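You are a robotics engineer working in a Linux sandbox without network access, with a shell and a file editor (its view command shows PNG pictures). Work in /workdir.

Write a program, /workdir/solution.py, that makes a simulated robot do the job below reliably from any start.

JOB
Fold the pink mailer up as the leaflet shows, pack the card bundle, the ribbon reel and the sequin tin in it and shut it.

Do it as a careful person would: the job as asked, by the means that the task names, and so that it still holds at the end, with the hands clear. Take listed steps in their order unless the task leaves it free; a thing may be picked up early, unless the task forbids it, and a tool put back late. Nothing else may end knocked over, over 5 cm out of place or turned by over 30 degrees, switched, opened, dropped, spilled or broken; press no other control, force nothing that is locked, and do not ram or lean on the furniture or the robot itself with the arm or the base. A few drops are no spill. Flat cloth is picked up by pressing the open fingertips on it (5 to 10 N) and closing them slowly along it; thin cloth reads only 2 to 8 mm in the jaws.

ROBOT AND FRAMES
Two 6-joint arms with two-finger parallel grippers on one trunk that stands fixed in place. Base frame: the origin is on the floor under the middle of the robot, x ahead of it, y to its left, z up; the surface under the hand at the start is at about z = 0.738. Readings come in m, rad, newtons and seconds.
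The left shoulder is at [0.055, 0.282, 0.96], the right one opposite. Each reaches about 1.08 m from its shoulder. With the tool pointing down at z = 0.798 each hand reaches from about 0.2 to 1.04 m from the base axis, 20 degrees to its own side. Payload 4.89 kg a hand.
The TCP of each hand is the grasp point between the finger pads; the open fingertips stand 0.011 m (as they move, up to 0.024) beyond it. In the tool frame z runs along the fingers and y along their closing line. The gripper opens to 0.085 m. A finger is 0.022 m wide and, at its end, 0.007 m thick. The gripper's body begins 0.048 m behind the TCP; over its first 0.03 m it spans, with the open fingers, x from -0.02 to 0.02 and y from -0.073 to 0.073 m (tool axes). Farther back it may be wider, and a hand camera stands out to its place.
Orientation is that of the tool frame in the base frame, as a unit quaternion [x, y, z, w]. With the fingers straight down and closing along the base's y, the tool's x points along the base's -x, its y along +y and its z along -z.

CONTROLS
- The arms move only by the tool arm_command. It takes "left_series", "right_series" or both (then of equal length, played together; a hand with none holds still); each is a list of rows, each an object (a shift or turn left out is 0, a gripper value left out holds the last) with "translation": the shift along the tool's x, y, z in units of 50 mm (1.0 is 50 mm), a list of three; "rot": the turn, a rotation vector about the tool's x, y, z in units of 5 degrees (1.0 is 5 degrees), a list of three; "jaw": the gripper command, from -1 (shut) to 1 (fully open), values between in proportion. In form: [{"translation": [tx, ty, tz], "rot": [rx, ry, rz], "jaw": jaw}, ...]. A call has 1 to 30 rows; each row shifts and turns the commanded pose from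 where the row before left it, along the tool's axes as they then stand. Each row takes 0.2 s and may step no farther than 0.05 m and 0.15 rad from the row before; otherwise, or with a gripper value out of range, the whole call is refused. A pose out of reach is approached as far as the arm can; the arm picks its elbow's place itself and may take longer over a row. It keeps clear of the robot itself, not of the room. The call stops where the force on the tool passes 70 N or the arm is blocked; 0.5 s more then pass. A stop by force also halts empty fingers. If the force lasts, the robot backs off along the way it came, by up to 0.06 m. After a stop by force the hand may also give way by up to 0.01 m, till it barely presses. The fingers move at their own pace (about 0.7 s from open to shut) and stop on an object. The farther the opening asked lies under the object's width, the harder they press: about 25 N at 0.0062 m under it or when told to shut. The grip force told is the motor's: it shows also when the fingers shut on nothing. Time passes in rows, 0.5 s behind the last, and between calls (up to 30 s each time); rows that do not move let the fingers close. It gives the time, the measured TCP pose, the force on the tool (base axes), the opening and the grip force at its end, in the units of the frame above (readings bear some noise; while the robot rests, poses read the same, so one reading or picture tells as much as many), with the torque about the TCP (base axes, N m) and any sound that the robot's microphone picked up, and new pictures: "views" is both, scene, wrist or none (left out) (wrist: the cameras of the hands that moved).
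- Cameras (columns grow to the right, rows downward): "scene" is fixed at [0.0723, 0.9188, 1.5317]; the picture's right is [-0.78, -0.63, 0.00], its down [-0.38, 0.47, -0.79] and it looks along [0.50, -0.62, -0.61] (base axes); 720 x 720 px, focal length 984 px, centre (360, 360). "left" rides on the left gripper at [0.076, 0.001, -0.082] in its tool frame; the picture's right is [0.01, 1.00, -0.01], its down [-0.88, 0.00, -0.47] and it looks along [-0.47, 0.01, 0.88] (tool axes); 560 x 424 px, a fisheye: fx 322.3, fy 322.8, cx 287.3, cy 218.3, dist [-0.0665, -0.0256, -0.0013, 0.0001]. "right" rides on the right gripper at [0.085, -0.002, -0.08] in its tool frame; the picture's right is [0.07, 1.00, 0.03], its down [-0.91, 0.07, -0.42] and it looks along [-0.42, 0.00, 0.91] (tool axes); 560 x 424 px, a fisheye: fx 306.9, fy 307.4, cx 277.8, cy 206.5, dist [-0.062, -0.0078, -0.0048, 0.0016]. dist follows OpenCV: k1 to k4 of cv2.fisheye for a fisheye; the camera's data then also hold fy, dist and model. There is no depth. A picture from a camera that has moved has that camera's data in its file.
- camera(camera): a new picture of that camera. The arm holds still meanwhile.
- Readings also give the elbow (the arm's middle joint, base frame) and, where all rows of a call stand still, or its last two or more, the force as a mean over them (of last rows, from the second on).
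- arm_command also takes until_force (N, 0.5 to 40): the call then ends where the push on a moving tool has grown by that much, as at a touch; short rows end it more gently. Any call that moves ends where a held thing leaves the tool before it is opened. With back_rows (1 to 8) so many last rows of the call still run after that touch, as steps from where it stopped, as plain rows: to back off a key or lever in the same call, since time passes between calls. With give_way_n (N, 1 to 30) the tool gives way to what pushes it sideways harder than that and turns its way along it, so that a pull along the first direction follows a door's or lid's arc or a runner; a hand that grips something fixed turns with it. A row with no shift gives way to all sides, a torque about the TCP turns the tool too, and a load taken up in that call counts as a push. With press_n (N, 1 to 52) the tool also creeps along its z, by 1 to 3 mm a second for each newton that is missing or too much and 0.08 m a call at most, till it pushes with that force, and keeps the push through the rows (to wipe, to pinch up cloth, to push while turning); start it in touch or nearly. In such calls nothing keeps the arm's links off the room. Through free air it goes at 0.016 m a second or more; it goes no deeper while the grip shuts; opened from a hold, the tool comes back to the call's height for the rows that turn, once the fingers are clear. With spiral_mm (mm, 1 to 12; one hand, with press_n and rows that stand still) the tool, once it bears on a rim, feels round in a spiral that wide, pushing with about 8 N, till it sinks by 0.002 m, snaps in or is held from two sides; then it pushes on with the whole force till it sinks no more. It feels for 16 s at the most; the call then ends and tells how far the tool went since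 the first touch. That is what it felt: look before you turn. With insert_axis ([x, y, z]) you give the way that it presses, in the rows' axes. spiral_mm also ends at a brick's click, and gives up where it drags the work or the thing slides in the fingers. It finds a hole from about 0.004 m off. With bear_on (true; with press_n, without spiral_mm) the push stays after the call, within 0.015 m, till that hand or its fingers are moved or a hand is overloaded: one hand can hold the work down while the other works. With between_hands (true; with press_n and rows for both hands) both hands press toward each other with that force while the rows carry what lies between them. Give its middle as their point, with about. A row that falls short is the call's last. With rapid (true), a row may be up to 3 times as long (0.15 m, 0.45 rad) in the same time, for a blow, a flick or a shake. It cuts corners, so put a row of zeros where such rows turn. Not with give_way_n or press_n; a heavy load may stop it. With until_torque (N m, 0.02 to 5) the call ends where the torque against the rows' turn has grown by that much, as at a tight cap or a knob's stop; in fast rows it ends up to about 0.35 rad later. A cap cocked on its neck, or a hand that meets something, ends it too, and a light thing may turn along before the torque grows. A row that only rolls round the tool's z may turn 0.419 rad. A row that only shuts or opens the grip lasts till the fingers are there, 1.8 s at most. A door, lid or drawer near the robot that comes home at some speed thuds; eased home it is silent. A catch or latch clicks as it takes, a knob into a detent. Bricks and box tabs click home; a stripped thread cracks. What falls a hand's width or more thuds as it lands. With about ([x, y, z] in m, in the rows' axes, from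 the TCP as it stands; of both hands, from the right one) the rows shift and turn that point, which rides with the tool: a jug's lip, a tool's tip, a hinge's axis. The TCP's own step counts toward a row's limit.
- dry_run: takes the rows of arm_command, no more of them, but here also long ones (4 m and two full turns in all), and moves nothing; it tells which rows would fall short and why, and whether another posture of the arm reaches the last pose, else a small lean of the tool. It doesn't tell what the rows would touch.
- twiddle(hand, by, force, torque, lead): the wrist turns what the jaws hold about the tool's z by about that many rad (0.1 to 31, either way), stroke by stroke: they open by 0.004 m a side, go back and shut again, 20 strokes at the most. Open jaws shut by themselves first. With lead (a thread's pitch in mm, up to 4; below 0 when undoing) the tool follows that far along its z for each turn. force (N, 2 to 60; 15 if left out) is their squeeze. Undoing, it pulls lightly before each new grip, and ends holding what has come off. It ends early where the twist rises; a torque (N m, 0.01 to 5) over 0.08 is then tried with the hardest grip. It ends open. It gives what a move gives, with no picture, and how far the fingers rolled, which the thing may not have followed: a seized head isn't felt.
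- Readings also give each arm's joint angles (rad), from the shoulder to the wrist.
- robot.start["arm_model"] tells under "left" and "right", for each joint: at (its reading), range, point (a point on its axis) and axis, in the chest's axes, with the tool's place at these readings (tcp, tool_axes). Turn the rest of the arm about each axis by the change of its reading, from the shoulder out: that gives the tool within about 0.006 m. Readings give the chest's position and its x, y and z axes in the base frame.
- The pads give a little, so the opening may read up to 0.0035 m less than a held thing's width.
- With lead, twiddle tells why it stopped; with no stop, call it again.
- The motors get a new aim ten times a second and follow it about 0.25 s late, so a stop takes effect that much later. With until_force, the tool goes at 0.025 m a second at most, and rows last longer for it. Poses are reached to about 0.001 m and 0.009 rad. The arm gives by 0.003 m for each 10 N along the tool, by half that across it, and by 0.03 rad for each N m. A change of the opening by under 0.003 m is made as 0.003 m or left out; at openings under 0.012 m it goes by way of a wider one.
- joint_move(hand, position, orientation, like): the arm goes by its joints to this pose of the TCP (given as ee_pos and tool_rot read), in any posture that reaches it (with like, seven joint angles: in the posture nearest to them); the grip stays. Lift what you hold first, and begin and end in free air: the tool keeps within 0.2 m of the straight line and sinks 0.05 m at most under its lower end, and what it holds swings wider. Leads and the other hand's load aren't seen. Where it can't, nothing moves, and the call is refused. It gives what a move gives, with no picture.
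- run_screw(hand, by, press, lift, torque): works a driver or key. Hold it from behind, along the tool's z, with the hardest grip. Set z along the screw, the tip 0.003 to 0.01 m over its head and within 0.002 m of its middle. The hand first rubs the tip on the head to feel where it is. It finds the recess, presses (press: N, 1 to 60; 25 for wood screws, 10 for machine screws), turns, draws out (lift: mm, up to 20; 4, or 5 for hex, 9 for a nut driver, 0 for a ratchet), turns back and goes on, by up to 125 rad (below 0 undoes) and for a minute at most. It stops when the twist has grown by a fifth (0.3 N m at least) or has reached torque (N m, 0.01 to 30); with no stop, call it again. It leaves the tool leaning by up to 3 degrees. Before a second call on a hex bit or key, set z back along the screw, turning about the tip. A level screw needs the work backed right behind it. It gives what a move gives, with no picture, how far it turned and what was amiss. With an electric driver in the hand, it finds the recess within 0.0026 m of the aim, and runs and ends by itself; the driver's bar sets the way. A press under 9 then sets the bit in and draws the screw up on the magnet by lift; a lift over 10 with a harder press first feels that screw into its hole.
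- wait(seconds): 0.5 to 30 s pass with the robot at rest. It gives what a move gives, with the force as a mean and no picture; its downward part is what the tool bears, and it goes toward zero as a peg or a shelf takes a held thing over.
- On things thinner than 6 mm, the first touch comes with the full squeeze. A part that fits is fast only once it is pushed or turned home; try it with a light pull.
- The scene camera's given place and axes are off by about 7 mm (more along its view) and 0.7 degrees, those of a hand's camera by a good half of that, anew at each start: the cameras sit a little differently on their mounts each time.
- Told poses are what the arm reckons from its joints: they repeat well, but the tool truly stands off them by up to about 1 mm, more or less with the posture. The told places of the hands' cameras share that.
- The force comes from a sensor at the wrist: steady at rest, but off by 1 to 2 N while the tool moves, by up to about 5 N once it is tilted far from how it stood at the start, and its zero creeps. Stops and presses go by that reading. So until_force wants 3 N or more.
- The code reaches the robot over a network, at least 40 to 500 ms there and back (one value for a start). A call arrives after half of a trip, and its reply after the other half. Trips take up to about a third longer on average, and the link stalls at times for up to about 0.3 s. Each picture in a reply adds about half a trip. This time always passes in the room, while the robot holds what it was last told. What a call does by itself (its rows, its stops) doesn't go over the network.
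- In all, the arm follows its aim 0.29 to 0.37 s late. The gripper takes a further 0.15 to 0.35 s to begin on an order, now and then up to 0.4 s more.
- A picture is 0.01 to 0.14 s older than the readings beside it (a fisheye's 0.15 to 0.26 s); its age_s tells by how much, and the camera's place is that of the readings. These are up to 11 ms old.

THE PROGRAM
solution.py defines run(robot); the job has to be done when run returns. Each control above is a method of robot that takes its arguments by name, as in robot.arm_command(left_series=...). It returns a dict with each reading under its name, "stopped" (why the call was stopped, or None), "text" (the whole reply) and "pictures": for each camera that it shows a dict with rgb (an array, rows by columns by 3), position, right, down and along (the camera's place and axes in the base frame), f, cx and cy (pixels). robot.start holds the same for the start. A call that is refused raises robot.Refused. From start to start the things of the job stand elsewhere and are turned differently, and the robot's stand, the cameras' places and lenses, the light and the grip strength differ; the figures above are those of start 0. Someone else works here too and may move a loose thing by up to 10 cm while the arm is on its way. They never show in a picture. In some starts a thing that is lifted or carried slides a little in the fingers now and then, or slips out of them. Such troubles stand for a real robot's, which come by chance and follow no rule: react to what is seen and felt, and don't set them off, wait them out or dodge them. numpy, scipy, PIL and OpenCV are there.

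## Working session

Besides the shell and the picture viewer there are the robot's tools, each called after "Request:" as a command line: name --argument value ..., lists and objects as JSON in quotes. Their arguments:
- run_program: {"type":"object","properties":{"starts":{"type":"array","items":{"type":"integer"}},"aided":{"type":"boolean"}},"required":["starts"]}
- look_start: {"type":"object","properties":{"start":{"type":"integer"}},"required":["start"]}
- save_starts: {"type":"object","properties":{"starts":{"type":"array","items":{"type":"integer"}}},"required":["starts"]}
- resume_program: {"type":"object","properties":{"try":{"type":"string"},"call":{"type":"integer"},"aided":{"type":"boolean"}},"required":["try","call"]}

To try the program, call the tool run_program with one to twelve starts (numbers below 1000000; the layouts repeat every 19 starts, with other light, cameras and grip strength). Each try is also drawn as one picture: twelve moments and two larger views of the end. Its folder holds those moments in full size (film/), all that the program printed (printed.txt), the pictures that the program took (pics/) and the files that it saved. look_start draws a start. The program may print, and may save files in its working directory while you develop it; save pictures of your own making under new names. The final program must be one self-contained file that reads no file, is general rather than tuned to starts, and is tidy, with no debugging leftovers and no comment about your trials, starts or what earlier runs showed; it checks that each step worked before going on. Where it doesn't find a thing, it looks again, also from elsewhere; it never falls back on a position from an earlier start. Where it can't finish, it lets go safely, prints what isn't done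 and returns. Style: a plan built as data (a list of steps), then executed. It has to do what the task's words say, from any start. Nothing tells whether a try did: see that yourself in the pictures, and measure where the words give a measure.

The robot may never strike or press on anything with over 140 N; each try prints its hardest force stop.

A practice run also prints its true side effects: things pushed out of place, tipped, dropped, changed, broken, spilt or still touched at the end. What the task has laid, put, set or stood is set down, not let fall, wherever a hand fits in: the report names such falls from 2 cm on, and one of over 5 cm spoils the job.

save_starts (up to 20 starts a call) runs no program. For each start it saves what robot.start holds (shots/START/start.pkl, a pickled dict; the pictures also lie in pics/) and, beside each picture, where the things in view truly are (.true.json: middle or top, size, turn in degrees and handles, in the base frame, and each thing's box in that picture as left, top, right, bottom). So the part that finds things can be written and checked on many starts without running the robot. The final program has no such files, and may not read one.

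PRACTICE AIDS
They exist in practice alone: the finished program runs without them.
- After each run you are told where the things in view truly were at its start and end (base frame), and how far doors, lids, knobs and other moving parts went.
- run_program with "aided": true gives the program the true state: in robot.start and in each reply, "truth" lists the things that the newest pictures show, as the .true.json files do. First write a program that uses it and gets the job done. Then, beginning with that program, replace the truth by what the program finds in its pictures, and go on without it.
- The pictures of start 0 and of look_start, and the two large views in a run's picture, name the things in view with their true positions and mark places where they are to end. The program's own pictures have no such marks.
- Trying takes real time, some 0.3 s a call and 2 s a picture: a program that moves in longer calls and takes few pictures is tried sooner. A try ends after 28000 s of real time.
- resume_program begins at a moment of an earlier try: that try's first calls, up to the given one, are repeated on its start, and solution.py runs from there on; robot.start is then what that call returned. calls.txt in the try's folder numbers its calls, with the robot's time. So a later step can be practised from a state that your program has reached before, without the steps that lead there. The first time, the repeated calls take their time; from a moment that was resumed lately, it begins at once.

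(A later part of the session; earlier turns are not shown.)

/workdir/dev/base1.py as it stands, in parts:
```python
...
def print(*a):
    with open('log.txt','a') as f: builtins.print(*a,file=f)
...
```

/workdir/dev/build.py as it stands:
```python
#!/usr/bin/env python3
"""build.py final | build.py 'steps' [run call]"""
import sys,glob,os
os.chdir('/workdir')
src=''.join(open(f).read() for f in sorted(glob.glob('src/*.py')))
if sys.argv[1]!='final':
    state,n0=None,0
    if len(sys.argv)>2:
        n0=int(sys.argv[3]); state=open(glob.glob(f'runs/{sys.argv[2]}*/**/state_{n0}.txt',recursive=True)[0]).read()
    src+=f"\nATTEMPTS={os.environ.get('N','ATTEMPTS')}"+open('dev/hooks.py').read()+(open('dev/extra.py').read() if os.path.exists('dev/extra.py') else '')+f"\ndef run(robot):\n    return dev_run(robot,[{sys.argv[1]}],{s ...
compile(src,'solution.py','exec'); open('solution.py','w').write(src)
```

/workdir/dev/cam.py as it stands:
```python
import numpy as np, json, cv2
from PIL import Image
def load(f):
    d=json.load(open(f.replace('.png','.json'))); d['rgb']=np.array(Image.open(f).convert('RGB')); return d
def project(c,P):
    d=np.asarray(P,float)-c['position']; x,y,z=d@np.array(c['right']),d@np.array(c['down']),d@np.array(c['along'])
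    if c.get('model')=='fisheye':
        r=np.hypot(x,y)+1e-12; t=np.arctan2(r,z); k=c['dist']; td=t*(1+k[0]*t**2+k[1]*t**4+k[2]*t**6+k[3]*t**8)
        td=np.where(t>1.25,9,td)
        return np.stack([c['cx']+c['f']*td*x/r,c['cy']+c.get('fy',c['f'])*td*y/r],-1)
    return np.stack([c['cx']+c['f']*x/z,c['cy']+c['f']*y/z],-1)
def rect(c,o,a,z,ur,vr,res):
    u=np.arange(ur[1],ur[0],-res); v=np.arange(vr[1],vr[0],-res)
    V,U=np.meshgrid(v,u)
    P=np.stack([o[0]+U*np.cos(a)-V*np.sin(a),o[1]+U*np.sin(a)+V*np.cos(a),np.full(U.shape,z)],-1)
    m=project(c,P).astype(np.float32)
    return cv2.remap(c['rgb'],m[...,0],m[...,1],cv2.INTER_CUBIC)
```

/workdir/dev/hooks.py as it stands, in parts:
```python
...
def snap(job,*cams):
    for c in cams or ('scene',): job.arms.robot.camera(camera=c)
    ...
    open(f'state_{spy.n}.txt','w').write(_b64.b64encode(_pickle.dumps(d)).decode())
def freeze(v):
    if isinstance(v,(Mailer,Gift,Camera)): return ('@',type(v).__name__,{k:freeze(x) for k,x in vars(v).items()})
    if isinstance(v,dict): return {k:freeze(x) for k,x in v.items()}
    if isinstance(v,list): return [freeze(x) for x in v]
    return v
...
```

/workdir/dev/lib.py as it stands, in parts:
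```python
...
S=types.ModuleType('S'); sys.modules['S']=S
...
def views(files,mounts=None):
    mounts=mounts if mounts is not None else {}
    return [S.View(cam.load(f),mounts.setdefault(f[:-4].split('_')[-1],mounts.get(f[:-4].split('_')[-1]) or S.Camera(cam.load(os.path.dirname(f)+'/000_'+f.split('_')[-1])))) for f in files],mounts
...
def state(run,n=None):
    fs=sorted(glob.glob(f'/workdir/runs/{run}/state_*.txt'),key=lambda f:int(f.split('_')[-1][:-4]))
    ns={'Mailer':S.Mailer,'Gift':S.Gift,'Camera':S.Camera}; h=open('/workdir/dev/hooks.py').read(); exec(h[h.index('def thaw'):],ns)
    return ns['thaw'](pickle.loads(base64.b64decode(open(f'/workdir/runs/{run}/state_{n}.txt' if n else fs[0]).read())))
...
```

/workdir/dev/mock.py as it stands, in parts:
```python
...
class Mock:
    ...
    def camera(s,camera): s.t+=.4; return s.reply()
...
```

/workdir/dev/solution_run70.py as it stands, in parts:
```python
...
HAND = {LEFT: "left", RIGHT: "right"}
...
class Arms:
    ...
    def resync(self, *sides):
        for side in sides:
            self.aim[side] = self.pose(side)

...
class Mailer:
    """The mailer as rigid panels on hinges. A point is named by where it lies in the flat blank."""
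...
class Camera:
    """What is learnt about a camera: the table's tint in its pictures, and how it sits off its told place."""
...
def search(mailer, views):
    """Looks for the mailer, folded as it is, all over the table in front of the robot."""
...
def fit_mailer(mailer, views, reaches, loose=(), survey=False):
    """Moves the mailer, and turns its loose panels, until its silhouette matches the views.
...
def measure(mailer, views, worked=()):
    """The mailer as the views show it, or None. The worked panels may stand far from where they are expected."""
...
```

```bash
cd /workdir && sed -n '60,90p' dev/lib.py; cat src/c_vision.py; sed -n '/== roll_side_wall -1/,$p' runs/072_start163/log.txt; ls runs/072_start163 | tr '\n' ' '
```

```text
def surveyed(run):
    R=seen(run); vs,cams=views(sorted(glob.glob(f'/workdir/runs/{run}/pics/000_*.png')))
    f=S.search(S.Mailer(np.array([.6,0,.738]),0,.196,.121,.07),vs)
    vs=vs[:2]+views([x for r in R[:3] for x in r[2][:2]]+R[3][2],cams)[0]
    f,agree=S.fit_mailer(f,vs,(.025,.012,.005,.003),survey=True)
    return f,agree,vs,cams,R
def giftset():
    D=pickle.load(open('/workdir/dev/giftset.pkl','rb'))
    for d in D:
        d['m']=S.Mailer(**d['m'])
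        for k,v in d['cams'].items(): c=S.Camera.__new__(S.Camera); vars(c).update(v); d['cams'][k]=c
    return D
def state(run,n=None):
    fs=sorted(glob.glob(f'/workdir/runs/{run}/state_*.txt'),key=lambda f:int(f.split('_')[-1][:-4]))
    ns={'Mailer':S.Mailer,'Gift':S.Gift,'Camera':S.Camera}; h=open('/workdir/dev/hooks.py').read(); exec(h[h.index('def thaw'):],ns)
    return ns['thaw'](pickle.loads(base64.b64decode(open(f'/workdir/runs/{run}/state_{n}.txt' if n else fs[0]).read())))
def model(r): return S.Mailer(**r['model'][2])


# ------------------------------------------------------------------ vision

BLACK = 0.3     # the robot's fingers are darker than this share of the table's light
COARSE = 3      # the rough search looks at every third pixel


class Camera:
    """What is learnt about a camera: the table's tint in its pictures, and how it sits off its told place."""

    def __init__(self, picture):
        self.mount = np.zeros(6)    # a shift and a turn in the camera's axes
        log = np.log(smoothed(picture) + 8).reshape(-1, 3)
        tints = (log - log[:, 1:2])[log[:, 1] > np.percentile(log[:, 1], 60)]
        self.white = np.median(tints, axis=0)
        for _ in range(3):
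            off = abs(tints - self.white).max(axis=1)
            self.white = np.median(tints[off <= np.median(off)], axis=0)


def smoothed(picture):
    return cv2.GaussianBlur(np.asarray(picture["rgb"], np.float32), (0, 0), 0.7)


class View:
    """A picture, with maps of its colours. Red and blue are told against green."""

    def __init__(self, picture, camera):
        self.picture, self.mount, rgb = picture, camera.mount, smoothed(picture)
        self.light = rgb.max(axis=2) / np.percentile(rgb.max(axis=2), 85)
        red, self.green, blue = np.moveaxis(np.log(rgb + 8) - camera.white, 2, 0)
        self.red, self.blue = red - self.green, blue - self.green
        self.pink = self.red + self.blue
        card = (self.red > 0.13) & (self.blue > -0.13) & (self.blue < 0.12 + 0.4 * self.red) & (self.light > 0.15)
        self.votes = np.where(card, 1.0, -1.0 * (self.light > BLACK))[::COARSE, ::COARSE].copy()

    @property
    def placing(self):
        told = np.column_stack([self.picture[name] for name in ("right", "down", "along")])
        return self.picture["position"] + told @ self.mount[:3], told @ Rotation.from_rotvec(self.mount[3:]).as_matrix()

    def pixels(self, points):
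        lens, (eye, axes) = self.picture, self.placing
        rays = (points - eye) @ axes
        across = np.hypot(rays[..., 0], rays[..., 1]) + 1e-9
        angle = np.minimum(np.arctan2(across, rays[..., 2]), 1.3)
        if lens.get("model") == "fisheye":
            radius = angle * np.polyval([*lens["dist"][::-1], 1], angle ** 2)
        else:
            radius = np.tan(angle)
        focal = lens["f"], lens.get("fy", lens["f"])
        return (radius / across)[..., None] * rays[..., :2] * focal + (lens["cx"], lens["cy"])

    @staticmethod
    def sample(image, pixels):
        return ndimage.map_coordinates(image, [pixels[..., 1], pixels[..., 0]], order=1)


def rims(mailer):
    """Points round each panel, in the mailer's frame."""
    outlines = [mailer.folded(panel, mailer.outline(panel)) for panel in PANELS]
    return [np.linspace(corners, np.roll(corners, -1, axis=0), 3, endpoint=False, axis=1).reshape(-1, 3)
            for corners in outlines]


def overlap(mailer, views, outlines=None):
    """By how much the pink pixels outnumber the others where the mailer would show."""
    outlines, total = outlines or rims(mailer), 0.0
    points, ends = mailer.world(np.vstack(outlines)), np.cumsum([0] + [len(outline) for outline in outlines])
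    for view in views:
        pixels, covered = (view.pixels(points) * 16 / COARSE).astype(np.int32), np.zeros(view.votes.shape, np.uint8)
        for first, last in zip(ends, ends[1:]):
            cv2.fillPoly(covered, [pixels[first:last]], 1, shift=4)
        total += view.votes[covered.view(bool)].sum()
    return total


def moved(mailer, x=0.0, y=0.0, yaw=0.0, folds=()):
    """The mailer shifted and turned by so much, with these (panel, angle) added to its folds."""
    folds = {panel: float(np.clip(mailer.folds.get(panel, 0) + by, -10, 125)) for panel, by in folds}
    return replace(mailer, origin=mailer.origin + (x, y, 0), yaw=mailer.yaw + yaw, folds={**mailer.folds, **folds})


def settle(mailer, views, loose=()):
    """Shifts the mailer and turns its loose panels in ever smaller strides while that covers more pink."""
    best = overlap(mailer, views)
    for stride in (28, 16, 8, 4, 2):
        changes = [change for by in (stride, -stride) for change in (
            {"x": by * 0.002}, {"y": by * 0.002}, {"yaw": by}, *({"folds": [(panel, 2 * by)]} for panel in loose),
            *({"folds": [(panel, 2 * by), (mailer.hinge(panel)[0], -by)]}
              for panel in loose if mailer.hinge(panel)[0] in loose))]
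        improved = True
        while improved:
            score, number = max((overlap(moved(mailer, **change), views), number) for number, change in enumerate(changes))
            improved = score > best + 0.003 * abs(best)
            if improved:
                best, mailer = score, moved(mailer, **changes[number])
    return mailer


def search(mailer, views):
    """Looks for the mailer, folded as it is, all over the table in front of the robot."""
    outlines = rims(mailer)
    yaws = mailer.yaw + np.arange(-60, 61, 30) if mailer.folds else np.arange(-180, 180, 30)
    places = [replace(mailer, origin=np.array([x, y, mailer.origin[2]]), yaw=yaw)
              for x, y, yaw in product(np.arange(0.3, 0.95, 0.07), np.arange(-0.56, 0.57, 0.07), yaws)]
    places.sort(key=lambda place: -overlap(place, views, outlines))
    return max((settle(place, views) for place in places[:12]), key=lambda place: overlap(place, views, outlines))


def has_moved(mailer, views):
    """Whether the views show the mailer clearly off its place."""
    found = settle(mailer, views)
    return np.linalg.norm(found.origin - mailer.origin) > 0.015 and overlap(mailer, views) < 0.8 * overlap(found, views)


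def card_depths(mailer, eye, points, without=False):
    """Where each ray from the eye first meets the mailer, without one panel, as a share of the way to its point."""
    eye, rays = mailer.local(eye), mailer.local(points) - mailer.local(eye)
    nearest = np.full(len(rays), np.inf)
    for panel in set(PANELS) - {without}:
        axes, shift = mailer.placing(panel)
        start, ways, corners = (eye - shift) @ axes, rays @ axes, mailer.outline(panel)
        depth = (BOARD / 2 - start[2]) / (ways[:, 2] + 1e-12)
        hits = start + depth[:, None] * ways
        sides = np.cross(np.roll(corners, -1, axis=0) - corners, hits[:, None] - corners)[..., 2]
        met = ((sides > 0).all(axis=1) | (sides < 0).all(axis=1)) & (depth > 0) & (depth < nearest)
        nearest[met] = depth[met]
    return nearest


def edge_points(mailer, marks):
    """Places marks, each (panel's number, edge's number, share of that edge, face), in the base frame.

    Gives the points and the directions of their edges.
    """
    points, ways = np.zeros((2, len(marks), 3))
    for number in np.unique(marks[:, 0]).astype(int):
        rows = marks[:, 0] == number
        corners, edges = mailer.outline(PANELS[number]), marks[rows, 1].astype(int)
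        axes, shift = mailer.placing(PANELS[number])
        along = corners[edges] - corners[edges - 1]
        flat = corners[edges - 1] + marks[rows, 2:3] * along + marks[rows, 3:] * UP * BOARD / 2
        points[rows], ways[rows] = flat @ axes.T + shift, along @ axes.T
    return mailer.world(points), ways @ mailer.axes.T


def silhouette(mailer, eye):
    """Marks on those edges that the eye sees against the room, and for each the way off the card."""
    marks = []
    for number, panel in enumerate(PANELS):
        (axes, shift), corners = mailer.placing(panel), mailer.outline(panel)
        face = np.sign((mailer.local(eye) - shift) @ axes[:, 2]) / 2
        for edge, span in enumerate(np.linalg.norm(corners - np.roll(corners, 1, axis=0), axis=1)):
            count = int(span / 0.007)
            marks += [(number, edge, (index + 0.5) / count, face) for index in range(count)]
    marks = np.array(marks)
    points, ways = edge_points(mailer, marks)
    off = np.cross(ways, points - eye)
    off /= np.linalg.norm(off, axis=1, keepdims=True)
    card = np.array([card_depths(mailer, eye, points + by * off) < np.inf for by in (-0.009, -0.003, 0.003, 0.009)])
    sense = (card[0] & card[1] & ~card[2] & ~card[3]).astype(int) - (~card[0] & ~card[1] & card[2] & card[3])
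    return marks[sense != 0], (off * sense[:, None])[sense != 0]


def find_drops(view, image, points, off, reach, darkest):
    """Looks, so far to both sides of an outline, for where an image falls off, away from what is darker than darkest.

    Gives which points found an edge, its pixels, and the directions of the search.
    """
    pixels = view.pixels(points)
    normals = view.pixels(points + 0.001 * off) - pixels
    scale = np.linalg.norm(normals, axis=1, keepdims=True) + 1e-9
    normals, limits = normals / scale, np.clip(scale * reach * 1000, 3, 60)
    steps = np.arange(-limits.max() - 4, limits.max() + 4, 0.5)
    lines = pixels[:, None] + steps[:, None] * normals[:, None]
    drop = -8 * ndimage.gaussian_filter1d(view.sample(image, lines), 2.5, axis=1, order=1)
    drop *= ndimage.minimum_filter1d(view.sample(view.light, lines) > darkest, 15, axis=1) * (abs(steps) <= limits)
    best = np.argmax(drop * (1 - 0.3 * abs(steps) / limits), axis=1)
    peak = np.maximum(drop, 0) ** 4 * (abs(steps - steps[best, None]) < 2.2)
    found = drop[np.arange(len(best)), best] > 0.1
    shifts = peak[found] @ steps / peak[found].sum(axis=1)
    return found, pixels[found] + shifts[:, None] * normals[found], normals[found]


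def match_edges(mailer, view, reach):
    """As find_drops, for where the pink ends round the mailer. The points are told by their marks."""
    marks, off = silhouette(mailer, view.placing[0])
    found, pixels, normals = find_drops(view, view.pink, edge_points(mailer, marks)[0], off, reach, BLACK)
    return marks[found], pixels, normals


def softened(misses):
    """Misses for a least-squares fit, with the large ones counting less."""
    return np.sign(misses) * np.sqrt(np.log1p(misses ** 2))


def fit_mailer(mailer, views, reaches, loose=(), survey=False):
    """Moves the mailer, and turns its loose panels, until its silhouette matches the views.

    A survey also finds its sizes, the table's height and the cameras' mounts.
    Gives the mailer and the number of marks that agree.
    """
    mounts = list({id(view.mount): view.mount for view in views}.values()) if survey else []
    guess = np.concatenate([mailer.origin[:2], [mailer.yaw], [mailer.folds.get(panel, 0) for panel in loose]])
    spread = np.array([0.03, 0.03, 10] + [8] * len(loose))
    if survey:
        guess = np.concatenate([guess, [mailer.origin[2], mailer.length, mailer.width, mailer.height], *mounts])
        spread = np.concatenate([spread, [0.01] * 4, ([0.003] * 3 + [0.007] * 3) * len(mounts)])

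    def built(changes):
        (x, y, yaw), angles, rest = np.split(guess + changes * spread, [3, 3 + len(loose)])
        trial = replace(mailer, origin=np.array([x, y, mailer.origin[2]]), yaw=yaw,
                        folds={**mailer.folds, **dict(zip(loose, angles))})
        if survey:
            trial.origin[2], trial.length, trial.width, trial.height = rest[:4]
            for mount, values in zip(mounts, rest[4:].reshape(-1, 6)):
                mount[:] = values
        return trial

    def misses(changes, matches):
        marks, pixels, normals = map(np.concatenate, zip(*matches))
        points = np.split(edge_points(built(changes), marks)[0], np.cumsum([len(match[0]) for match in matches]))
        seen = np.concatenate([view.pixels(its_points) for view, its_points in zip(views, points)])
        return ((seen - pixels) * normals).sum(axis=1)

    def costs(changes, matches, blur):
        return np.concatenate([softened(misses(changes, matches) / blur), changes])

    changes = np.zeros(len(guess))
    for reach in reaches:
        matches = [match_edges(built(changes), view, reach) for view in views]
        changes = least_squares(costs, changes, args=(matches, 200 * reach), max_nfev=12).x
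    agreeing = int((abs(misses(changes, matches)) < 1.5).sum())
    return built(changes), agreeing


def scan_fold(mailer, views, panel):
    """The angle at which the cut edges of a panel lie on the strongest edges in the views, also against other card."""
    corners, angles, strengths = mailer.outline(panel), np.arange(-9, 121, 1.5), []
    marks = np.array([(PANELS.index(panel), edge, share, 0) for edge in range(1, len(corners))
                      for share in np.arange(0.1, 1, 0.005 / np.linalg.norm(corners[edge] - corners[edge - 1]))])
    points, ways = np.concatenate([edge_points(replace(mailer, folds={**mailer.folds, panel: angle}), marks)
                                   for angle in angles], axis=1)
    for view in views:
        eye, pixels = view.placing[0], view.pixels(points)
        along = view.pixels(points + 0.01 * ways) - pixels
        across = along[:, ::-1] * (1, -1) / np.linalg.norm(along, axis=1, keepdims=True)
        lines = pixels + np.arange(-2, 3)[:, None, None] * across
        shown = (view.sample(view.light, lines).max(axis=0) > BLACK) & (card_depths(mailer, eye, points, panel) > 0.99)
        strengths.append(np.where(shown, np.minimum(np.ptp(view.sample(view.green, lines), axis=0), 0.3), 0.1))
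    return angles[np.reshape(strengths, (len(views), len(angles), -1)).sum(axis=(0, 2)).argmax()]


def measure(mailer, views, worked=()):
    """The mailer as the views show it, or None. The worked panels may stand far from where they are expected."""
    flaps = [panel for panel in PANELS if panel and panel[0] in ("front ear", "back ear", "wing")]
    walls = [panel for panel in PANELS if panel not in flaps and (panel in worked or mailer.springy(panel))]
    guesses = [mailer, settle(mailer, views, [panel for panel in worked if panel in walls])]
    guesses += [replace(mailer, folds={**mailer.folds, **dict.fromkeys(worked, 0)})] if worked else []
    fits = [fit_mailer(guess, views, (0.015, 0.007, 0.003), walls) for guess in guesses]
    mailer, agreeing = max(fits, key=lambda fit: fit[1] + 10 * (fit is fits[0]))
    for panel in worked:
        if panel in flaps or panel == LID and mailer.folds[LID] > 80:
            mailer.folds[panel] = scan_fold(mailer, views, panel)
    return mailer if agreeing > 250 else None
== roll_side_wall -1 t=345 call=111 F=77 B=62 Lfe=86 Lbe=89 Lo=49 Lt=1 Li=1 Rfe=90 Rbe=98 Ro=49 Rt=1 Ri=1 |box(1,-1,1) y-0 t0 
112 approach:2 l o72.3; 
113 approach:6 l o72.3; Rbe=92
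114 square_walls:7 l F(0,0,3) e(-1,-0,-13) o72.8; 
115 square_walls:9 l F(0,1,7) e(-0,-0,-17) o62.7; F=79 B=77
116 square_walls:9 l F(1,0,6) e(0,-0,-22) o49.6; F=88 B=88
117 square_walls:9 l F(-1,-2,11) e(-0,-0,-25) o40.8; F=91 B=92 lid=-4 Lo=45
118 square_walls:9 l F(-0,1,9) e(0,-0,-29) o30.1; lid=-3 Lfe=88
119 square_walls:10 l F(-1,-1,16) e(1,-0,-31) o30.7; lid=-5
120 square_walls:17 l F(-0,1,7) e(-1,0,-4) o30.1; 
121 square_walls:17 l F(-0,1,3) e(-1,0,-5) o29.6; F=88 B=89 lid=-1
122 square_walls:17 l F(-0,1,3) e(-1,0,-6) o29.6; 
123 roll_side_wa:16 r o57.9; 
124 roll_side_wa:17 r F(0,-0,3) o57.9; Ro=90 Rt=64 Ri=13
125 roll_side_wa:19 r F(-1,1,3) e(1,0,2) o40.3; Rt=99 Ri=53
126 roll_side_wa:23 r F(-2,3,15) e(1,1,7) o9.1; Lbe=88 Rbe=90 Rt=80 Ri=101
127 roll_side_wa:24 r F(-0,3,3) e(1,1,23) o9.1; Lfe=86 heard: click, click touch
128 roll_side_wa:29 r o30.1; Ri=99
129 roll_side_wa:30 r; 
130 roll_side_wa:31 r e(0,-0,13);  touch
131 roll_side_wa:32 r F(-10,0,41) e(-0,1,-2); Rt=94 Ri=86
132 roll_side_wa:33 r e(0,-0,-23); 
133 withdraw:7 l o85.1; r o85.1; 
  seen 517 right outer wall=90/90
== roll_side_wall 1 t=410 call=133 F=89 B=90 Lfe=86 Lbe=86 Lo=45 Li=1 Rfe=90 Rbe=90 Ro=90 Rt=94 Ri=85 |box(1,-1,1) y-0 t0 
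134 approach:2 r o30.1; 
135 approach:6 r o29.6; 
136 roll_side_wa:7 r o9.6; 
137 roll_side_wa:16 l F(1,-0,2) o58.4; 
138 roll_side_wa:17 l F(1,1,3) o58.4; Lfe=90 Lbe=90 Lo=90 Lt=66 Li=13
139 roll_side_wa:19 l F(1,-0,3) o41.3; Lt=99 Li=55
140 roll_side_wa:23 l F(-1,-5,21) e(-0,-2,8) o9.1; Lt=70 Li=110
141 roll_side_wa:24 l F(1,-3,4) e(1,-1,23) o9.1; Lt=72 Li=108 touch
142 roll_side_wa:27 l e(-2,1,-1) o25.3; Lt=76 Li=104
143 roll_side_wa:23 l F(-0,-4,1) e(-2,-0,-1) o9.6; Lt=77 |box(2,1,2) y-0 t0
144 roll_side_wa:24 l F(1,-3,1) e(-2,0,15) o9.1;  touch
145 roll_side_wa:27 l o25.3; Li=101
146 roll_side_wa:23 l F(-0,-2,0) o9.6; 
147 roll_side_wa:24 l e(0,0,16) o9.1; Lt=79 touch
148 roll_side_wa:27 l o25.3; 
149 roll_side_wa:29 l o30.1; 
150 roll_side_wa:30 l; 
151 roll_side_wa:31 l F(1,-0,2) e(0,-0,13); Li=99 heard: click, click touch
152 roll_side_wa:32 l F(-5,1,40) e(0,-1,-2); Lt=95 Li=86
153 roll_side_wa:33 l e(-0,1,-19); 
154 roll_side_wa:35 r o30.4; 
155 withdraw:7 l o84.8; r o84.8; 
  seen 496 left outer wall=91/90
== end DONE t=466 real=677 call=155 F=89 B=90 Lfe=90 Lbe=90 Lo=90 Lt=94 Li=86 Rfe=90 Rbe=90 Ro=90 Rt=93 Ri=86 |box(0,-1,1) y0 t0 
calls.txt film film.png log.txt pics printed.txt seen.txt solution.py state_101.txt state_111.txt state_133.txt state_155.txt state_17.txt state_34.txt state_47.txt state_60.txt state_76.txt state_9.txt state_91.txt 
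```

```bash
cd /workdir && ls runs/071_start163/pics | grep png | head -30 | tr '\n' ' '; cat > dev/re163.py <<'E'
import sys; sys.path.insert(0,'/workdir/dev')
from lib import *
d='/workdir/runs/071_start163/pics/'
def V(n,cams): return views(sorted(glob.glob(d+f'{n:03d}_*.png')),cams)[0]
vs,cams=views(sorted(glob.glob(d+'000_*.png')))
f=S.search(S.Mailer(np.array([.6,0,.738]),0,.196,.121,.07),vs)
ids=sorted({int(x.split('/')[-1][:3]) for x in glob.glob(d+'*.png')}); print(ids)
vs=vs[:2]+[v for n in ids[5:9] for v in V(n,cams)]
f,agree=S.fit_mailer(f,vs,(.025,.012,.005,.003),survey=True); print(agree,f)
st=state('072_start163',133); m=st['mailer']; print(m)
m=S.replace(m,length=f.length,width=f.width,height=f.height); m.origin[2]=f.origin[2]
m=S.measure(m,V(160,cams),[('outer',-1)]); print(m)
st['mailer']=m; st['cameras']=cams
pickle.dump((vars(m),{k:vars(c) for k,c in cams.items()}),open('/workdir/dev/m163.pkl','wb'))
fit=S.fit_mailer
def w(*a,**k):
    r=fit(*a,**k); print('  agree',r[1]); return r
S.fit_mailer=w
m.folds.update({("outer", 1): 52, ("rim", 1): 35, ("inner", 1): 70})
m2=S.measure(m,V(169,cams),[('outer',1)]); print(m2)
m2.folds.update({("outer", 1): 52, ("rim", 1): 35, ("inner", 1): 70})
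m3=S.measure(m2,V(178,cams),[('outer',1)]); print(m3)
m3=S.search(m2,V(178,cams)); m3=S.measure(m3,V(179,cams),[('outer',1)]); print(m3)
E
python3 dev/re163.py | sed 's/np.float64//g'
```

```text
000_left.png 000_right.png 000_scene.png 001_left.png 001_right.png 003_left.png 003_right.png 004_left.png 004_right.png 005_left.png 005_right.png 006_left.png 006_right.png 008_left.png 008_right.png 009_left.png 009_right.png 011_left.png 011_right.png 011_scene.png 012_left.png 012_right.png 012_scene.png 013_left.png 013_right.png 013_scene.png 021_left.png 021_right.png 021_scene.png 022_left.png [0, 1, 3, 4, 5, 6, 8, 9, 11, 12, 13, 21, 22, 23, 28, 45, 46, 52, 53, 59, 60, 61, 65, 75, 76, 92, 93, 94, 110, 111, 112, 122, 123, 133, 134, 160, 161, 169, 170, 178, 179, 180, 184, 185, 186, 187, 190, 191, 192]
2384 Mailer(origin=array([0.53031077, 0.09991628, 0.74732456]), yaw=(-67.2602784992406), length=(0.2105177334083822), width=(0.12914608864923893), height=(0.07156206368040037), folds={})
Mailer(origin=array([0.5535994 , 0.16493344, 0.74712256]), yaw=(15.151089434091501), length=(0.21058292898328845), width=(0.12929948527096174), height=(0.07167326863539014), folds={('back', 0): 89, ('lid', 0): (1.1182951961183671), ('front', 0): 90, ('back ear', 1): (90.0), ('front ear', 1): (87.0), ('back ear', -1): 90, ('front ear', -1): 90, ('outer', 1): (46.99184971616814), ('outer', -1): (89.66717342750493), ('rim', -1): 90, ('inner', -1): 90})
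Mailer(origin=array([0.55734038, 0.15066326, 0.74732456]), yaw=(14.817131698887545), length=(0.2105177334083822), width=(0.12914608864923893), height=(0.07156206368040037), folds={('back', 0): 89, ('lid', 0): (0.5580336659199372), ('front', 0): 90, ('back ear', 1): (90.0), ('front ear', 1): (87.0), ('back ear', -1): 90, ('front ear', -1): 90, ('outer', 1): (37.13243278473062), ('outer', -1): (89.1969308713255), ('rim', -1): 90, ('inner', -1): 90})
  agree 568
  agree 569
  agree 520
Mailer(origin=array([0.55532266, 0.13224787, 0.74732456]), yaw=(16.773603196034884), length=(0.2105177334083822), width=(0.12914608864923893), height=(0.07156206368040037), folds={('back', 0): 89, ('lid', 0): (0.5060888284827649), ('front', 0): 90, ('back ear', 1): (90.0), ('front ear', 1): (87.0), ('back ear', -1): 90, ('front ear', -1): 90, ('outer', 1): (32.500250001347354), ('outer', -1): (89.1969308713255), ('rim', -1): 90, ('inner', -1): 90, ('rim', 1): (35.53486923864256), ('inner', 1): (86.20598707021126)})
  agree 71
  agree 180
  agree 68
None
  agree 265
  agree 202
  agree 275
Mailer(origin=array([0.54311874, 0.06809647, 0.74732456]), yaw=(19.228134487619975), length=(0.2105177334083822), width=(0.12914608864923893), height=(0.07156206368040037), folds={('back', 0): 89, ('lid', 0): (3.9218336262315265), ('front', 0): 90, ('back ear', 1): (90.0), ('front ear', 1): (87.0), ('back ear', -1): 90, ('front ear', -1): 90, ('outer', 1): (33.24304887231507), ('outer', -1): (89.1969308713255), ('rim', -1): 90, ('inner', -1): 90, ('rim', 1): (27.45250157533688), ('inner', 1): (61.23370218477709)})
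```

```bash
cd /workdir && cat > dev/re163b.py <<'E'
import sys; sys.path.insert(0,'/workdir/dev')
from lib import *
d='/workdir/runs/071_start163/pics/'
mv,cv=pickle.load(open('/workdir/dev/m163.pkl','rb')); M=S.Mailer(**mv); cams={}
for k,v in cv.items(): c=S.Camera.__new__(S.Camera); vars(c).update(v); cams[k]=c
def V(n): return views(sorted(glob.glob(d+f'{n:03d}_*.png')),cams)[0]
for n,s in ((122,101),(133,111)):
    m=state('072_start163',s)['mailer']; print(np.round(m.origin,4),{k:round(float(v)) for k,v in m.folds.items()})
    m=S.measure(m,V(n),[('outer',1)]); print(n,np.round(m.origin,4),round(m.yaw,1),{k:round(float(v)) for k,v in m.folds.items()})
h=open('/workdir/dev/hooks.py').read(); ns={'Mailer':S.Mailer,'Gift':S.Gift,'Camera':S.Camera}; exec(h[h.index('def freeze'):],ns)
st=pickle.loads(base64.b64decode(open('/workdir/runs/072_start163/state_133.txt').read()))
st['mailer']=ns['freeze'](M); st['cameras']=ns['freeze'](cams)
os.makedirs('/workdir/runs/made163',exist_ok=True)
open('/workdir/runs/made163/state_137.txt','w').write(base64.b64encode(pickle.dumps(st)).decode())
E
python3 dev/re163b.py | sed 's/np.float64//g'; sed -n '105,122p' runs/071_start163/calls.txt
cat > dev/extra.py <<'E'

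def sync(job): job.arms.resync(*HAND); snap(job,'scene','left','right')
E
N=2 python3 dev/build.py '(sync,),*P(10,11)' made163 137; mv runs/made163 dev/made163
```

```text
[0.5545 0.1645 0.7471] {('back', 0): 61, ('lid', 0): 1, ('front', 0): 78, ('back ear', 1): 90, ('front ear', 1): 87, ('back ear', -1): 92, ('front ear', -1): 90, ('outer', 1): 51}
122 [0.5551 0.1618 0.7471] 15.1 {('back', 0): 62, ('lid', 0): 0, ('front', 0): 78, ('back ear', 1): 90, ('front ear', 1): 87, ('back ear', -1): 92, ('front ear', -1): 90, ('outer', 1): 51}
[0.5536 0.165  0.7471] {('back', 0): 62, ('lid', 0): 0, ('front', 0): 79, ('back ear', 1): 90, ('front ear', 1): 87, ('back ear', -1): 92, ('front ear', -1): 90, ('outer', 1): 51, ('outer', -1): 51}
133 [0.5544 0.1615 0.7471] 15.3 {('back', 0): 62, ('lid', 0): 0, ('front', 0): 79, ('back ear', 1): 90, ('front ear', 1): 87, ('back ear', -1): 92, ('front ear', -1): 90, ('outer', 1): 51, ('outer', -1): 51}
105 331.7 s arm_command
106 333.9 s arm_command
107 335.3 s arm_command
108 339.7 s arm_command
109 343.3 s wait
110 345.7 s arm_command
111 347.3 s arm_command
112 350.1 s arm_command
113 355.1 s arm_command
114 356.6 s arm_command
115 358.6 s arm_command
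116 361.0 s arm_command
117 363.2 s arm_command
118 369.8 s arm_command
119 376.4 s arm_command
120 378.4 s arm_command
121 379.8 s arm_command
122 381.2 s arm_command
```

Request:
resume_program --try "071_start163" --call 137 --aided true

```text
start 163: the program ran to its end; ended at 476 s after 25 calls; force stops 0; side effects: none; picture: runs/073_start163/film.png
truly, at the start (base frame, m): pink mailer middle [0.531, 0.099, 0.748], turned -157.0 degrees; card bundle middle [0.615, -0.301, 0.761], turned 137.0 degrees; pink mailer inside top [0.533, 0.095, 0.75], turned -157.0 degrees; ribbon reel middle [0.518, -0.309, 0.762], turned 140.0 degrees; sequin tin middle [0.455, -0.292, 0.761], turned -78.0 degrees; pink mailer back wall middle [0.57, 0.006, 0.748], turned to -0.0 degrees (shut 90.0, open 0.0); succulent middle [0.611, -0.535, 0.797], turned 69.0 degrees; pink mailer front wall middle [0.493, 0.192, 0.748], turned to 0.0 degrees (shut 90.0, open 0.0); pink mailer left outer wall middle [0.661, 0.153, 0.748], turned to 0.0 degrees (shut 90.0, open 0.0); gift board middle [0.539, -0.309, 0.75], turned -85.0 degrees; spray bottle middle [0.774, -0.518, 0.882], turned 46.0 degrees; pink mailer left back ear middle [0.689, 0.058, 0.748], turned to 0.0 degrees (shut 90.0, open 0.0); pink mailer left front ear middle [0.613, 0.241, 0.748], turned to -0.0 degrees (shut 90.0, open 0.0); pink mailer right outer wall middle [0.402, 0.045, 0.748], turned to -0.0 degrees (shut 90.0, open 0.0); pink mailer left wall top middle [0.697, 0.168, 0.748], turned to 0.0 degrees (shut 90.0, open 0.0); pink mailer right back ear middle [0.449, -0.042, 0.748], turned to 0.0 degrees (shut 90.0, open 0.0)
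truly, at the end (base frame, m): pink mailer middle [0.559, 0.152, 0.748], turned -75.0 degrees; card bundle middle [0.615, -0.301, 0.761], turned 137.0 degrees; pink mailer inside top [0.563, 0.153, 0.75], turned -75.0 degrees; ribbon reel middle [0.518, -0.309, 0.762], turned 140.0 degrees; sequin tin middle [0.455, -0.292, 0.761], turned -78.0 degrees; pink mailer right lid wing middle [0.654, 0.053, 0.883], turned to 0.0 degrees (shut 90.0, open 0.0); pink mailer left lid wing middle [0.593, 0.285, 0.883], turned to -0.5 degrees (shut 90.0, open 0.0); pink mailer tuck flap middle [0.625, 0.169, 0.978], turned to -0.0 degrees (shut 90.0, open 0.0); pink mailer right wall top middle [0.585, 0.054, 0.819], turned to 93.5 degrees (shut 90.0, open 0.0); pink mailer left wall top middle [0.533, 0.25, 0.819], turned to 93.9 degrees (shut 90.0, open 0.0); pink mailer lid middle [0.623, 0.169, 0.883], turned to -0.7 degrees (shut 90.0, open 0.0); pink mailer right outer wall middle [0.586, 0.05, 0.784], turned to 89.6 degrees (shut 90.0, open 0.0); pink mailer left outer wall middle [0.532, 0.253, 0.784], turned to 89.6 degrees (shut 90.0, open 0.0); pink mailer right front ear middle [0.55, 0.044, 0.783], turned to 89.6 degrees (shut 90.0, open 0.0); pink mailer left front ear middle [0.498, 0.241, 0.783], turned to 89.6 degrees (shut 90.0, open 0.0); pink mailer right inner wall middle [0.584, 0.057, 0.784], turned to 85.9 degrees (shut 90.0, open 0.0)
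truly, parts that move: pink mailer back wall turns from 90 (shut) to 0 (open) degrees: -0 at the start, -0 to 135.7 on the way, 89.5 at the end; pink mailer front wall turns from 90 (shut) to 0 (open) degrees: 0 at the start, 0 to 132.3 on the way, 88.9 at the end; pink mailer left outer wall turns from 90 (shut) to 0 (open) degrees: 0 at the start, 0 to 93.3 on the way, 89.6 at the end; pink mailer left back ear turns from 90 (shut) to 0 (open) degrees: 0 at the start, -1.8 to 153.9 on the way, 89.6 at the end; pink mailer left front ear turns from 90 (shut) to 0 (open) degrees: -0 at the start, -0 to 149.9 on the way, 89.6 at the end; pink mailer right outer wall turns from 90 (shut) to 0 (open) degrees: -0 at the start, -0 to 93.9 on the way, 89.6 at the end; pink mailer left wall top turns from 90 (shut) to 0 (open) degrees: 0 at the start, 0 to 99.3 on the way, 93.9 at the end; pink mailer right back ear turns from 90 (shut) to 0 (open) degrees: 0 at the start, -1.3 to 158.4 on the way, 89.6 at the end
```

```bash
cd /workdir && cat runs/073_start163/log.txt; grep -h "^== roll_side_wall 1" runs/0[56]*/log.txt | grep -o "Lo=[0-9]*" | sort | uniq -c | tr '\n' ' '; echo;  grep -h "^== roll_side_wall -1" runs/0[56]*/log.txt | grep -o "Ro=[0-9]*" | sort | uniq -c | tr '\n' ' '
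```

```text
== sync t=420 call=137 F=89 B=90 Lfe=83 Lbe=86 Lo=45 Rfe=90 Rbe=90 Ro=90 Rt=95 Ri=85 |box(0,-1,1) y0 t0 
138 snap:1 F=88 taken
139 snap:1  taken
140 snap:1  taken
141 withdraw:7 l o85.1; r o85.1; 
  seen 628 left outer wall=37/45
== roll_side_wall 1 t=423 call=141 F=88 B=90 Lfe=83 Lbe=86 Lo=45 Rfe=90 Rbe=90 Ro=90 Rt=95 Ri=85 |box(1,-1,1) y0 t0 
142 approach:2 r o30.1; 
143 approach:6 r o30.1; 
144 roll_side_wa:7 r o9.6; 
145 roll_side_wa:16 l o58.4; Lo=37
146 roll_side_wa:17 l F(0,1,2) e(0,0,2) o58.4; Lfe=90 Lbe=90 Lo=90 Lt=64 Li=13
147 roll_side_wa:19 l F(1,-2,2) o40.0; Lt=99 Li=54
148 roll_side_wa:23 l F(-4,-1,19) e(1,-1,8) o9.1; Lt=74 Li=107
149 roll_side_wa:24 l F(1,-1,2) e(2,-1,24) o9.1;  touch
150 roll_side_wa:27 l o25.3; Lt=77 Li=103
151 roll_side_wa:23 l F(-0,-3,1) o9.1; |box(2,1,2) y0 t0
152 roll_side_wa:24 l e(-1,-0,15) o9.1; Lt=78 touch
153 roll_side_wa:27 l o25.3; Li=101
154 roll_side_wa:23 l F(0,-2,-0) o9.1; 
155 roll_side_wa:24 l e(0,0,16) o9.1; Lt=80 heard: click, click touch
156 roll_side_wa:29 l o30.1; Li=99
157 roll_side_wa:30 l; 
158 roll_side_wa:31 l e(0,-0,13);  touch
159 roll_side_wa:32 l F(-5,1,41) e(0,-1,-2); Lt=95 Li=86
160 roll_side_wa:33 l e(0,1,-19); F=89
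161 roll_side_wa:35 r o30.4; 
162 withdraw:7 l o85.1; r o85.1; 
  seen 483 left outer wall=91/90
== end DONE t=476 real=76 call=162 F=89 B=89 Lfe=90 Lbe=90 Lo=90 Lt=94 Li=86 Rfe=90 Rbe=90 Ro=90 Rt=94 Ri=86 |box(1,-1,1) y0 t0 
      4 Lo=38       2 Lo=39       2 Lo=40       2 Lo=41       6 Lo=42       6 Lo=43       1 Lo=44       1 Lo=45       1 Lo=46       4 Lo=47       2 Lo=48 
      1 Ro=14       1 Ro=20       1 Ro=48      14 Ro=49      19 Ro=50       9 Ro=51       4 Ro=52 
```

```bash
cd /workdir && cat > dev/peek.py <<'E'
import numpy as np
def run(robot):
    r=robot.start
    print({k:np.round(v,3).tolist() for k,v in r.items() if k.endswith(('ee_pos','ft_force','opening'))}, r['stopped'])
    for c in ('scene','left','right'): robot.camera(camera=c)
E
cp dev/peek.py solution.py; sed -n '25,60p' runs/071_start164/calls.txt | awk '{printf "%s:%s ", $1,$2}'; ls runs/071_start164/pics | grep png | sed -n '20,60p' | tr '\n' ' '; sed -n '/== raise_front/,/== fold_ears 1/p' runs/072_start164/log.txt
```

```text
25:102.2 26:105.3 27:107.5 28:110.5 29:113.9 30:120.8 31:124.9 32:128.3 33:135.4 34:139.6 35:143.7 36:145.9 37:147.8 38:150.1 39:155.1 40:156.9 41:159.0 42:162.3 43:165.1 44:167.7 45:172.0 46:176.8 47:179.1 48:180.9 49:183.2 50:188.3 51:190.0 52:192.2 53:195.4 54:200.9 55:203.2 56:210.1 57:212.2 58:216.6 59:222.3 60:224.8 012_scene.png 013_left.png 013_right.png 013_scene.png 014_left.png 014_right.png 014_scene.png 020_left.png 020_right.png 020_scene.png 021_left.png 021_right.png 021_scene.png 022_right.png 022_scene.png 027_left.png 027_scene.png 044_left.png 044_right.png 044_scene.png 045_left.png 045_right.png 045_scene.png 046_left.png 046_scene.png 050_right.png 050_scene.png 057_left.png 057_right.png 057_scene.png 058_left.png 058_scene.png 062_right.png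 062_scene.png 072_left.png 072_right.png 072_scene.png 073_left.png 073_right.png 073_scene.png 091_left.png == raise_front_wall t=136 call=34 B=76 lid=-1 Lbe=-1 Rbe=-1 |box(-2,-0,0) y-0 t0 
35 approach:2 l; 
36 approach:6 l; B=72
37 raise_front_:5 l F(-9,-1,39) e(0,0,-5); 
38 raise_front_:5 l F(2,1,41) e(3,1,-0); 
39 approach:2 [l F(2,1,42)] r; 
40 approach:6 r; 
41 prise_up:13 r e(-0,-0,4);  touch
42 prise_up:14 r F(-11,-1,5) e(8,1,1); 
43 prise_up:16 r F(-6,1,-0) e(10,0,-1); F=72 |box(0,-0,0) y1 t0
44 raise_front_:8 r F(-5,-0,2); F=131
45 raise_front_:9 l F(3,1,41); r F(-4,-0,1); 
46 raise_front_:10 r e(2,-0,0); F=77
47 withdraw:7 l e(1,-3,-15) o85.1; r o85.1; |box(-2,3,0) y1 t0
  seen 374 front wall=78/77
== fold_ears 1 t=181 call=47 F=77 B=71 lid=-1 Lbe=-1 Rbe=-1 |box(-1,0,0) y0 t0 
```

Request:
resume_program --try "071_start163" --call 141

```text
start 163: the program ran to its end; ended at 435 s after 3 calls; force stops 0; side effects: hm mailer right side is still touched; hm mailer right inner is still touched; hm mailer left inner is still touched; picture: runs/074_start163/film.png
truly, at the start (base frame, m): pink mailer middle [0.531, 0.099, 0.748], turned -157.0 degrees; card bundle middle [0.615, -0.301, 0.761], turned 137.0 degrees; pink mailer inside top [0.533, 0.095, 0.75], turned -157.0 degrees; ribbon reel middle [0.518, -0.309, 0.762], turned 140.0 degrees; sequin tin middle [0.455, -0.292, 0.761], turned -78.0 degrees; pink mailer back wall middle [0.57, 0.006, 0.748], turned to -0.0 degrees (shut 90.0, open 0.0); succulent middle [0.611, -0.535, 0.797], turned 69.0 degrees; pink mailer front wall middle [0.493, 0.192, 0.748], turned to 0.0 degrees (shut 90.0, open 0.0); pink mailer left outer wall middle [0.661, 0.153, 0.748],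 turned to 0.0 degrees (shut 90.0, open 0.0); gift board middle [0.539, -0.309, 0.75], turned -85.0 degrees; spray bottle middle [0.774, -0.518, 0.882], turned 46.0 degrees; pink mailer left back ear middle [0.689, 0.058, 0.748], turned to 0.0 degrees (shut 90.0, open 0.0); pink mailer left front ear middle [0.613, 0.241, 0.748], turned to -0.0 degrees (shut 90.0, open 0.0); pink mailer right outer wall middle [0.402, 0.045, 0.748], turned to -0.0 degrees (shut 90.0, open 0.0); pink mailer left wall top middle [0.697, 0.168, 0.748], turned to 0.0 degrees (shut 90.0, open 0.0); pink mailer right back ear middle [0.449, -0.042, 0.748], turned to 0.0 degrees (shut 90.0, open 0.0)
truly, at the end (base frame, m): pink mailer middle [0.56, 0.148, 0.748], turned -75.0 degrees; card bundle middle [0.615, -0.301, 0.761], turned 137.0 degrees; pink mailer inside top [0.565, 0.149, 0.75], turned -75.0 degrees; ribbon reel middle [0.518, -0.309, 0.762], turned 140.0 degrees; sequin tin middle [0.455, -0.292, 0.761], turned -78.0 degrees; pink mailer right wall top middle [0.586, 0.051, 0.819], turned to 94.2 degrees (shut 90.0, open 0.0); pink mailer right outer wall middle [0.587, 0.047, 0.784], turned to 90.2 degrees (shut 90.0, open 0.0); pink mailer right inner wall middle [0.585, 0.053, 0.784], turned to 86.2 degrees (shut 90.0, open 0.0); pink mailer right front ear middle [0.55, 0.041, 0.784], turned to 89.8 degrees (shut 90.0, open 0.0); pink mailer right back ear middle [0.621, 0.059, 0.783], turned to 89.8 degrees (shut 90.0, open 0.0); pink mailer left inner wall middle [0.51, 0.343, 0.805], turned to -6.9 degrees (shut 90.0, open 0.0); pink mailer left wall top middle [0.519, 0.309, 0.791], turned to -7.1 degrees (shut 90.0, open 0.0); pink mailer right lid wing middle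 [0.655, 0.049, 0.883], turned to 0.0 degrees (shut 90.0, open 0.0); pink mailer front wall middle [0.496, 0.132, 0.784], turned to 87.9 degrees (shut 90.0, open 0.0); pink mailer back wall middle [0.623, 0.165, 0.784], turned to 89.5 degrees (shut 90.0, open 0.0); pink mailer left outer wall middle [0.527, 0.278, 0.769], turned to 35.0 degrees (shut 90.0, open 0.0)
truly, parts that move: pink mailer back wall turns from 90 (shut) to 0 (open) degrees: -0 at the start, -0 to 89.5 on the way, 89.5 at the end; pink mailer front wall turns from 90 (shut) to 0 (open) degrees: 0 at the start, 0 to 87.9 on the way, 87.9 at the end; pink mailer left outer wall turns from 90 (shut) to 0 (open) degrees: 0 at the start, 0 to 40 on the way, 35 at the end; pink mailer left back ear turns from 90 (shut) to 0 (open) degrees: 0 at the start, 0 to 84.9 on the way, 84.9 at the end; pink mailer left front ear turns from 90 (shut) to 0 (open) degrees: -0 at the start, -0 to 82.6 on the way, 82.6 at the end; pink mailer right outer wall turns from 90 (shut) to 0 (open) degrees: -0 at the start, -0 to 90.3 on the way, 90.2 at the end; pink mailer left wall top turns from 90 (shut) to 0 (open) degrees: 0 at the start, -11.6 to 0.9 on the way, -7.1 at the end; pink mailer right back ear turns from 90 (shut) to 0 (open) degrees: 0 at the start, 0 to 89.8 on the way, 89.8 at the end
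{'left_ee_pos': [0.492, 0.398, 0.812], 'left_ft_force': [-0.4, 3.4, 3.9], 'left_opening': 0.06, 'right_ee_pos': [0.582, 0.049, 0.813], 'right_ft_force': [1.3, -4.6, 0.9], 'right_opening': 0.01} None
```

Request:
resume_program --try "071_start164" --call 43

```text
start 164: the program ran to its end; ended at 167 s after 3 calls; force stops 1, the hardest at 70 N; side effects: hm mailer is still touched; picture: runs/075_start164/film.png
truly, at the start (base frame, m): pink mailer middle [0.573, 0.204, 0.737], turned -77.0 degrees; card bundle middle [0.732, -0.002, 0.75], turned 84.0 degrees; pink mailer inside top [0.577, 0.205, 0.739], turned -77.0 degrees; ribbon reel middle [0.771, -0.108, 0.75], turned 51.0 degrees; sequin tin middle [0.8, -0.171, 0.751], turned 123.0 degrees; pink mailer left back ear middle [0.634, 0.35, 0.737], turned to 0.0 degrees (shut 90.0, open 0.0); pink mailer left outer wall middle [0.542, 0.339, 0.737], turned to -0.0 degrees (shut 90.0, open 0.0); pink mailer left wall top middle [0.533, 0.375, 0.737], turned to 0.0 degrees (shut 90.0, open 0.0); pink mailer left inner wall middle [0.525, 0.411, 0.737], turned to 0.0 degrees (shut 90.0, open 0.0); pink mailer right inner wall middle [0.621, -0.003, 0.737], turned to 0.0 degrees (shut 90.0, open 0.0); pink mailer left lid wing middle [0.727, 0.361, 0.737], turned to 0.0 degrees (shut 90.0, open 0.0); pink mailer left front ear middle [0.454, 0.308, 0.737], turned to -0.0 degrees (shut 90.0, open 0.0); pink mailer back wall middle [0.664, 0.225, 0.737], turned to -0.0 degrees (shut 90.0, open 0.0); pink mailer right wall top middle [0.613, 0.032, 0.737], turned to 0.0 degrees (shut 90.0, open 0.0); pink mailer right front ear middle [0.512, 0.058, 0.737], turned to -0.0 degrees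 (shut 90.0, open 0.0); pink mailer right outer wall middle [0.605, 0.068, 0.737], turned to -0.0 degrees (shut 90.0, open 0.0)
truly, at the end (base frame, m): pink mailer middle [0.58, 0.205, 0.737], turned -83.0 degrees; card bundle middle [0.731, -0.004, 0.75], turned 84.0 degrees; pink mailer inside top [0.584, 0.205, 0.739], turned -83.0 degrees; ribbon reel middle [0.771, -0.109, 0.75], turned 51.0 degrees; sequin tin middle [0.8, -0.172, 0.751], turned 123.0 degrees; pink mailer back wall middle [0.65, 0.214, 0.77], turned to 71.2 degrees (shut 90.0, open 0.0); pink mailer front wall middle [0.488, 0.193, 0.738], turned to 1.2 degrees (shut 90.0, open 0.0); pink mailer right front ear middle [0.505, 0.066, 0.738], turned to 0.0 degrees (shut 90.0, open 0.0); pink mailer left back ear middle [0.634, 0.341, 0.768], turned to -1.2 degrees (shut 90.0, open 0.0); pink mailer lid middle [0.681, 0.218, 0.856], turned to -1.4 degrees (shut 90.0, open 0.0); pink mailer left outer wall middle [0.563, 0.343, 0.738], turned to 0.3 degrees (shut 90.0, open 0.0); pink mailer left lid wing middle [0.666, 0.335, 0.856], turned to 1.0 degrees (shut 90.0, open 0.0); pink mailer right back ear middle [0.666, 0.086, 0.768], turned to -1.2 degrees (shut 90.0, open 0.0); pink mailer left front ear middle [0.473, 0.321, 0.739], turned to 0.7 degrees (shut 90.0, open 0.0); pink mailer left wall top middle [0.558, 0.38, 0.738], turned to 0.1 degrees (shut 90.0, open 0.0); pink mailer right outer wall middle [0.597, 0.067, 0.738], turned to 0.0 degrees (shut 90.0, open 0.0)
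truly, parts that move: pink mailer left back ear turns from 90 (shut) to 0 (open) degrees: 0 at the start, -3 to 0 on the way, -1.2 at the end; pink mailer left outer wall turns from 90 (shut) to 0 (open) degrees: -0 at the start, -0 to 0.7 on the way, 0.3 at the end; pink mailer left wall top turns from 90 (shut) to 0 (open) degrees: 0 at the start, 0 to 0.1 on the way, 0.1 at the end; pink mailer left inner wall turns from 90 (shut) to 0 (open) degrees: 0 at the start, 0 to 0 on the way, -0 at the end; pink mailer right inner wall turns from 90 (shut) to 0 (open) degrees: 0 at the start, 0 to 0 on the way, -0 at the end; pink mailer left lid wing turns from 90 (shut) to 0 (open) degrees: 0 at the start, 0 to 8.5 on the way, 1 at the end; pink mailer left front ear turns from 90 (shut) to 0 (open) degrees: -0 at the start, -0 to 0.7 on the way, 0.7 at the end; pink mailer back wall turns from 90 (shut) to 0 (open) degrees: -0 at the start, -0 to 136.6 on the way, 71.2 at the end
{'left_ee_pos': [0.599, 0.229, 0.765], 'left_ft_force': [-2.7, 2.2, 5.3], 'left_opening': 0.0, 'right_ee_pos': [0.448, 0.156, 0.764], 'right_ft_force': [0.5, -0.5, 0.5], 'right_opening': 0.0} stopped in row 10 (left hand): the force on the tool passed its limit at 70 N (the readings are from after the stop); the commanded pose is now the measured one
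```

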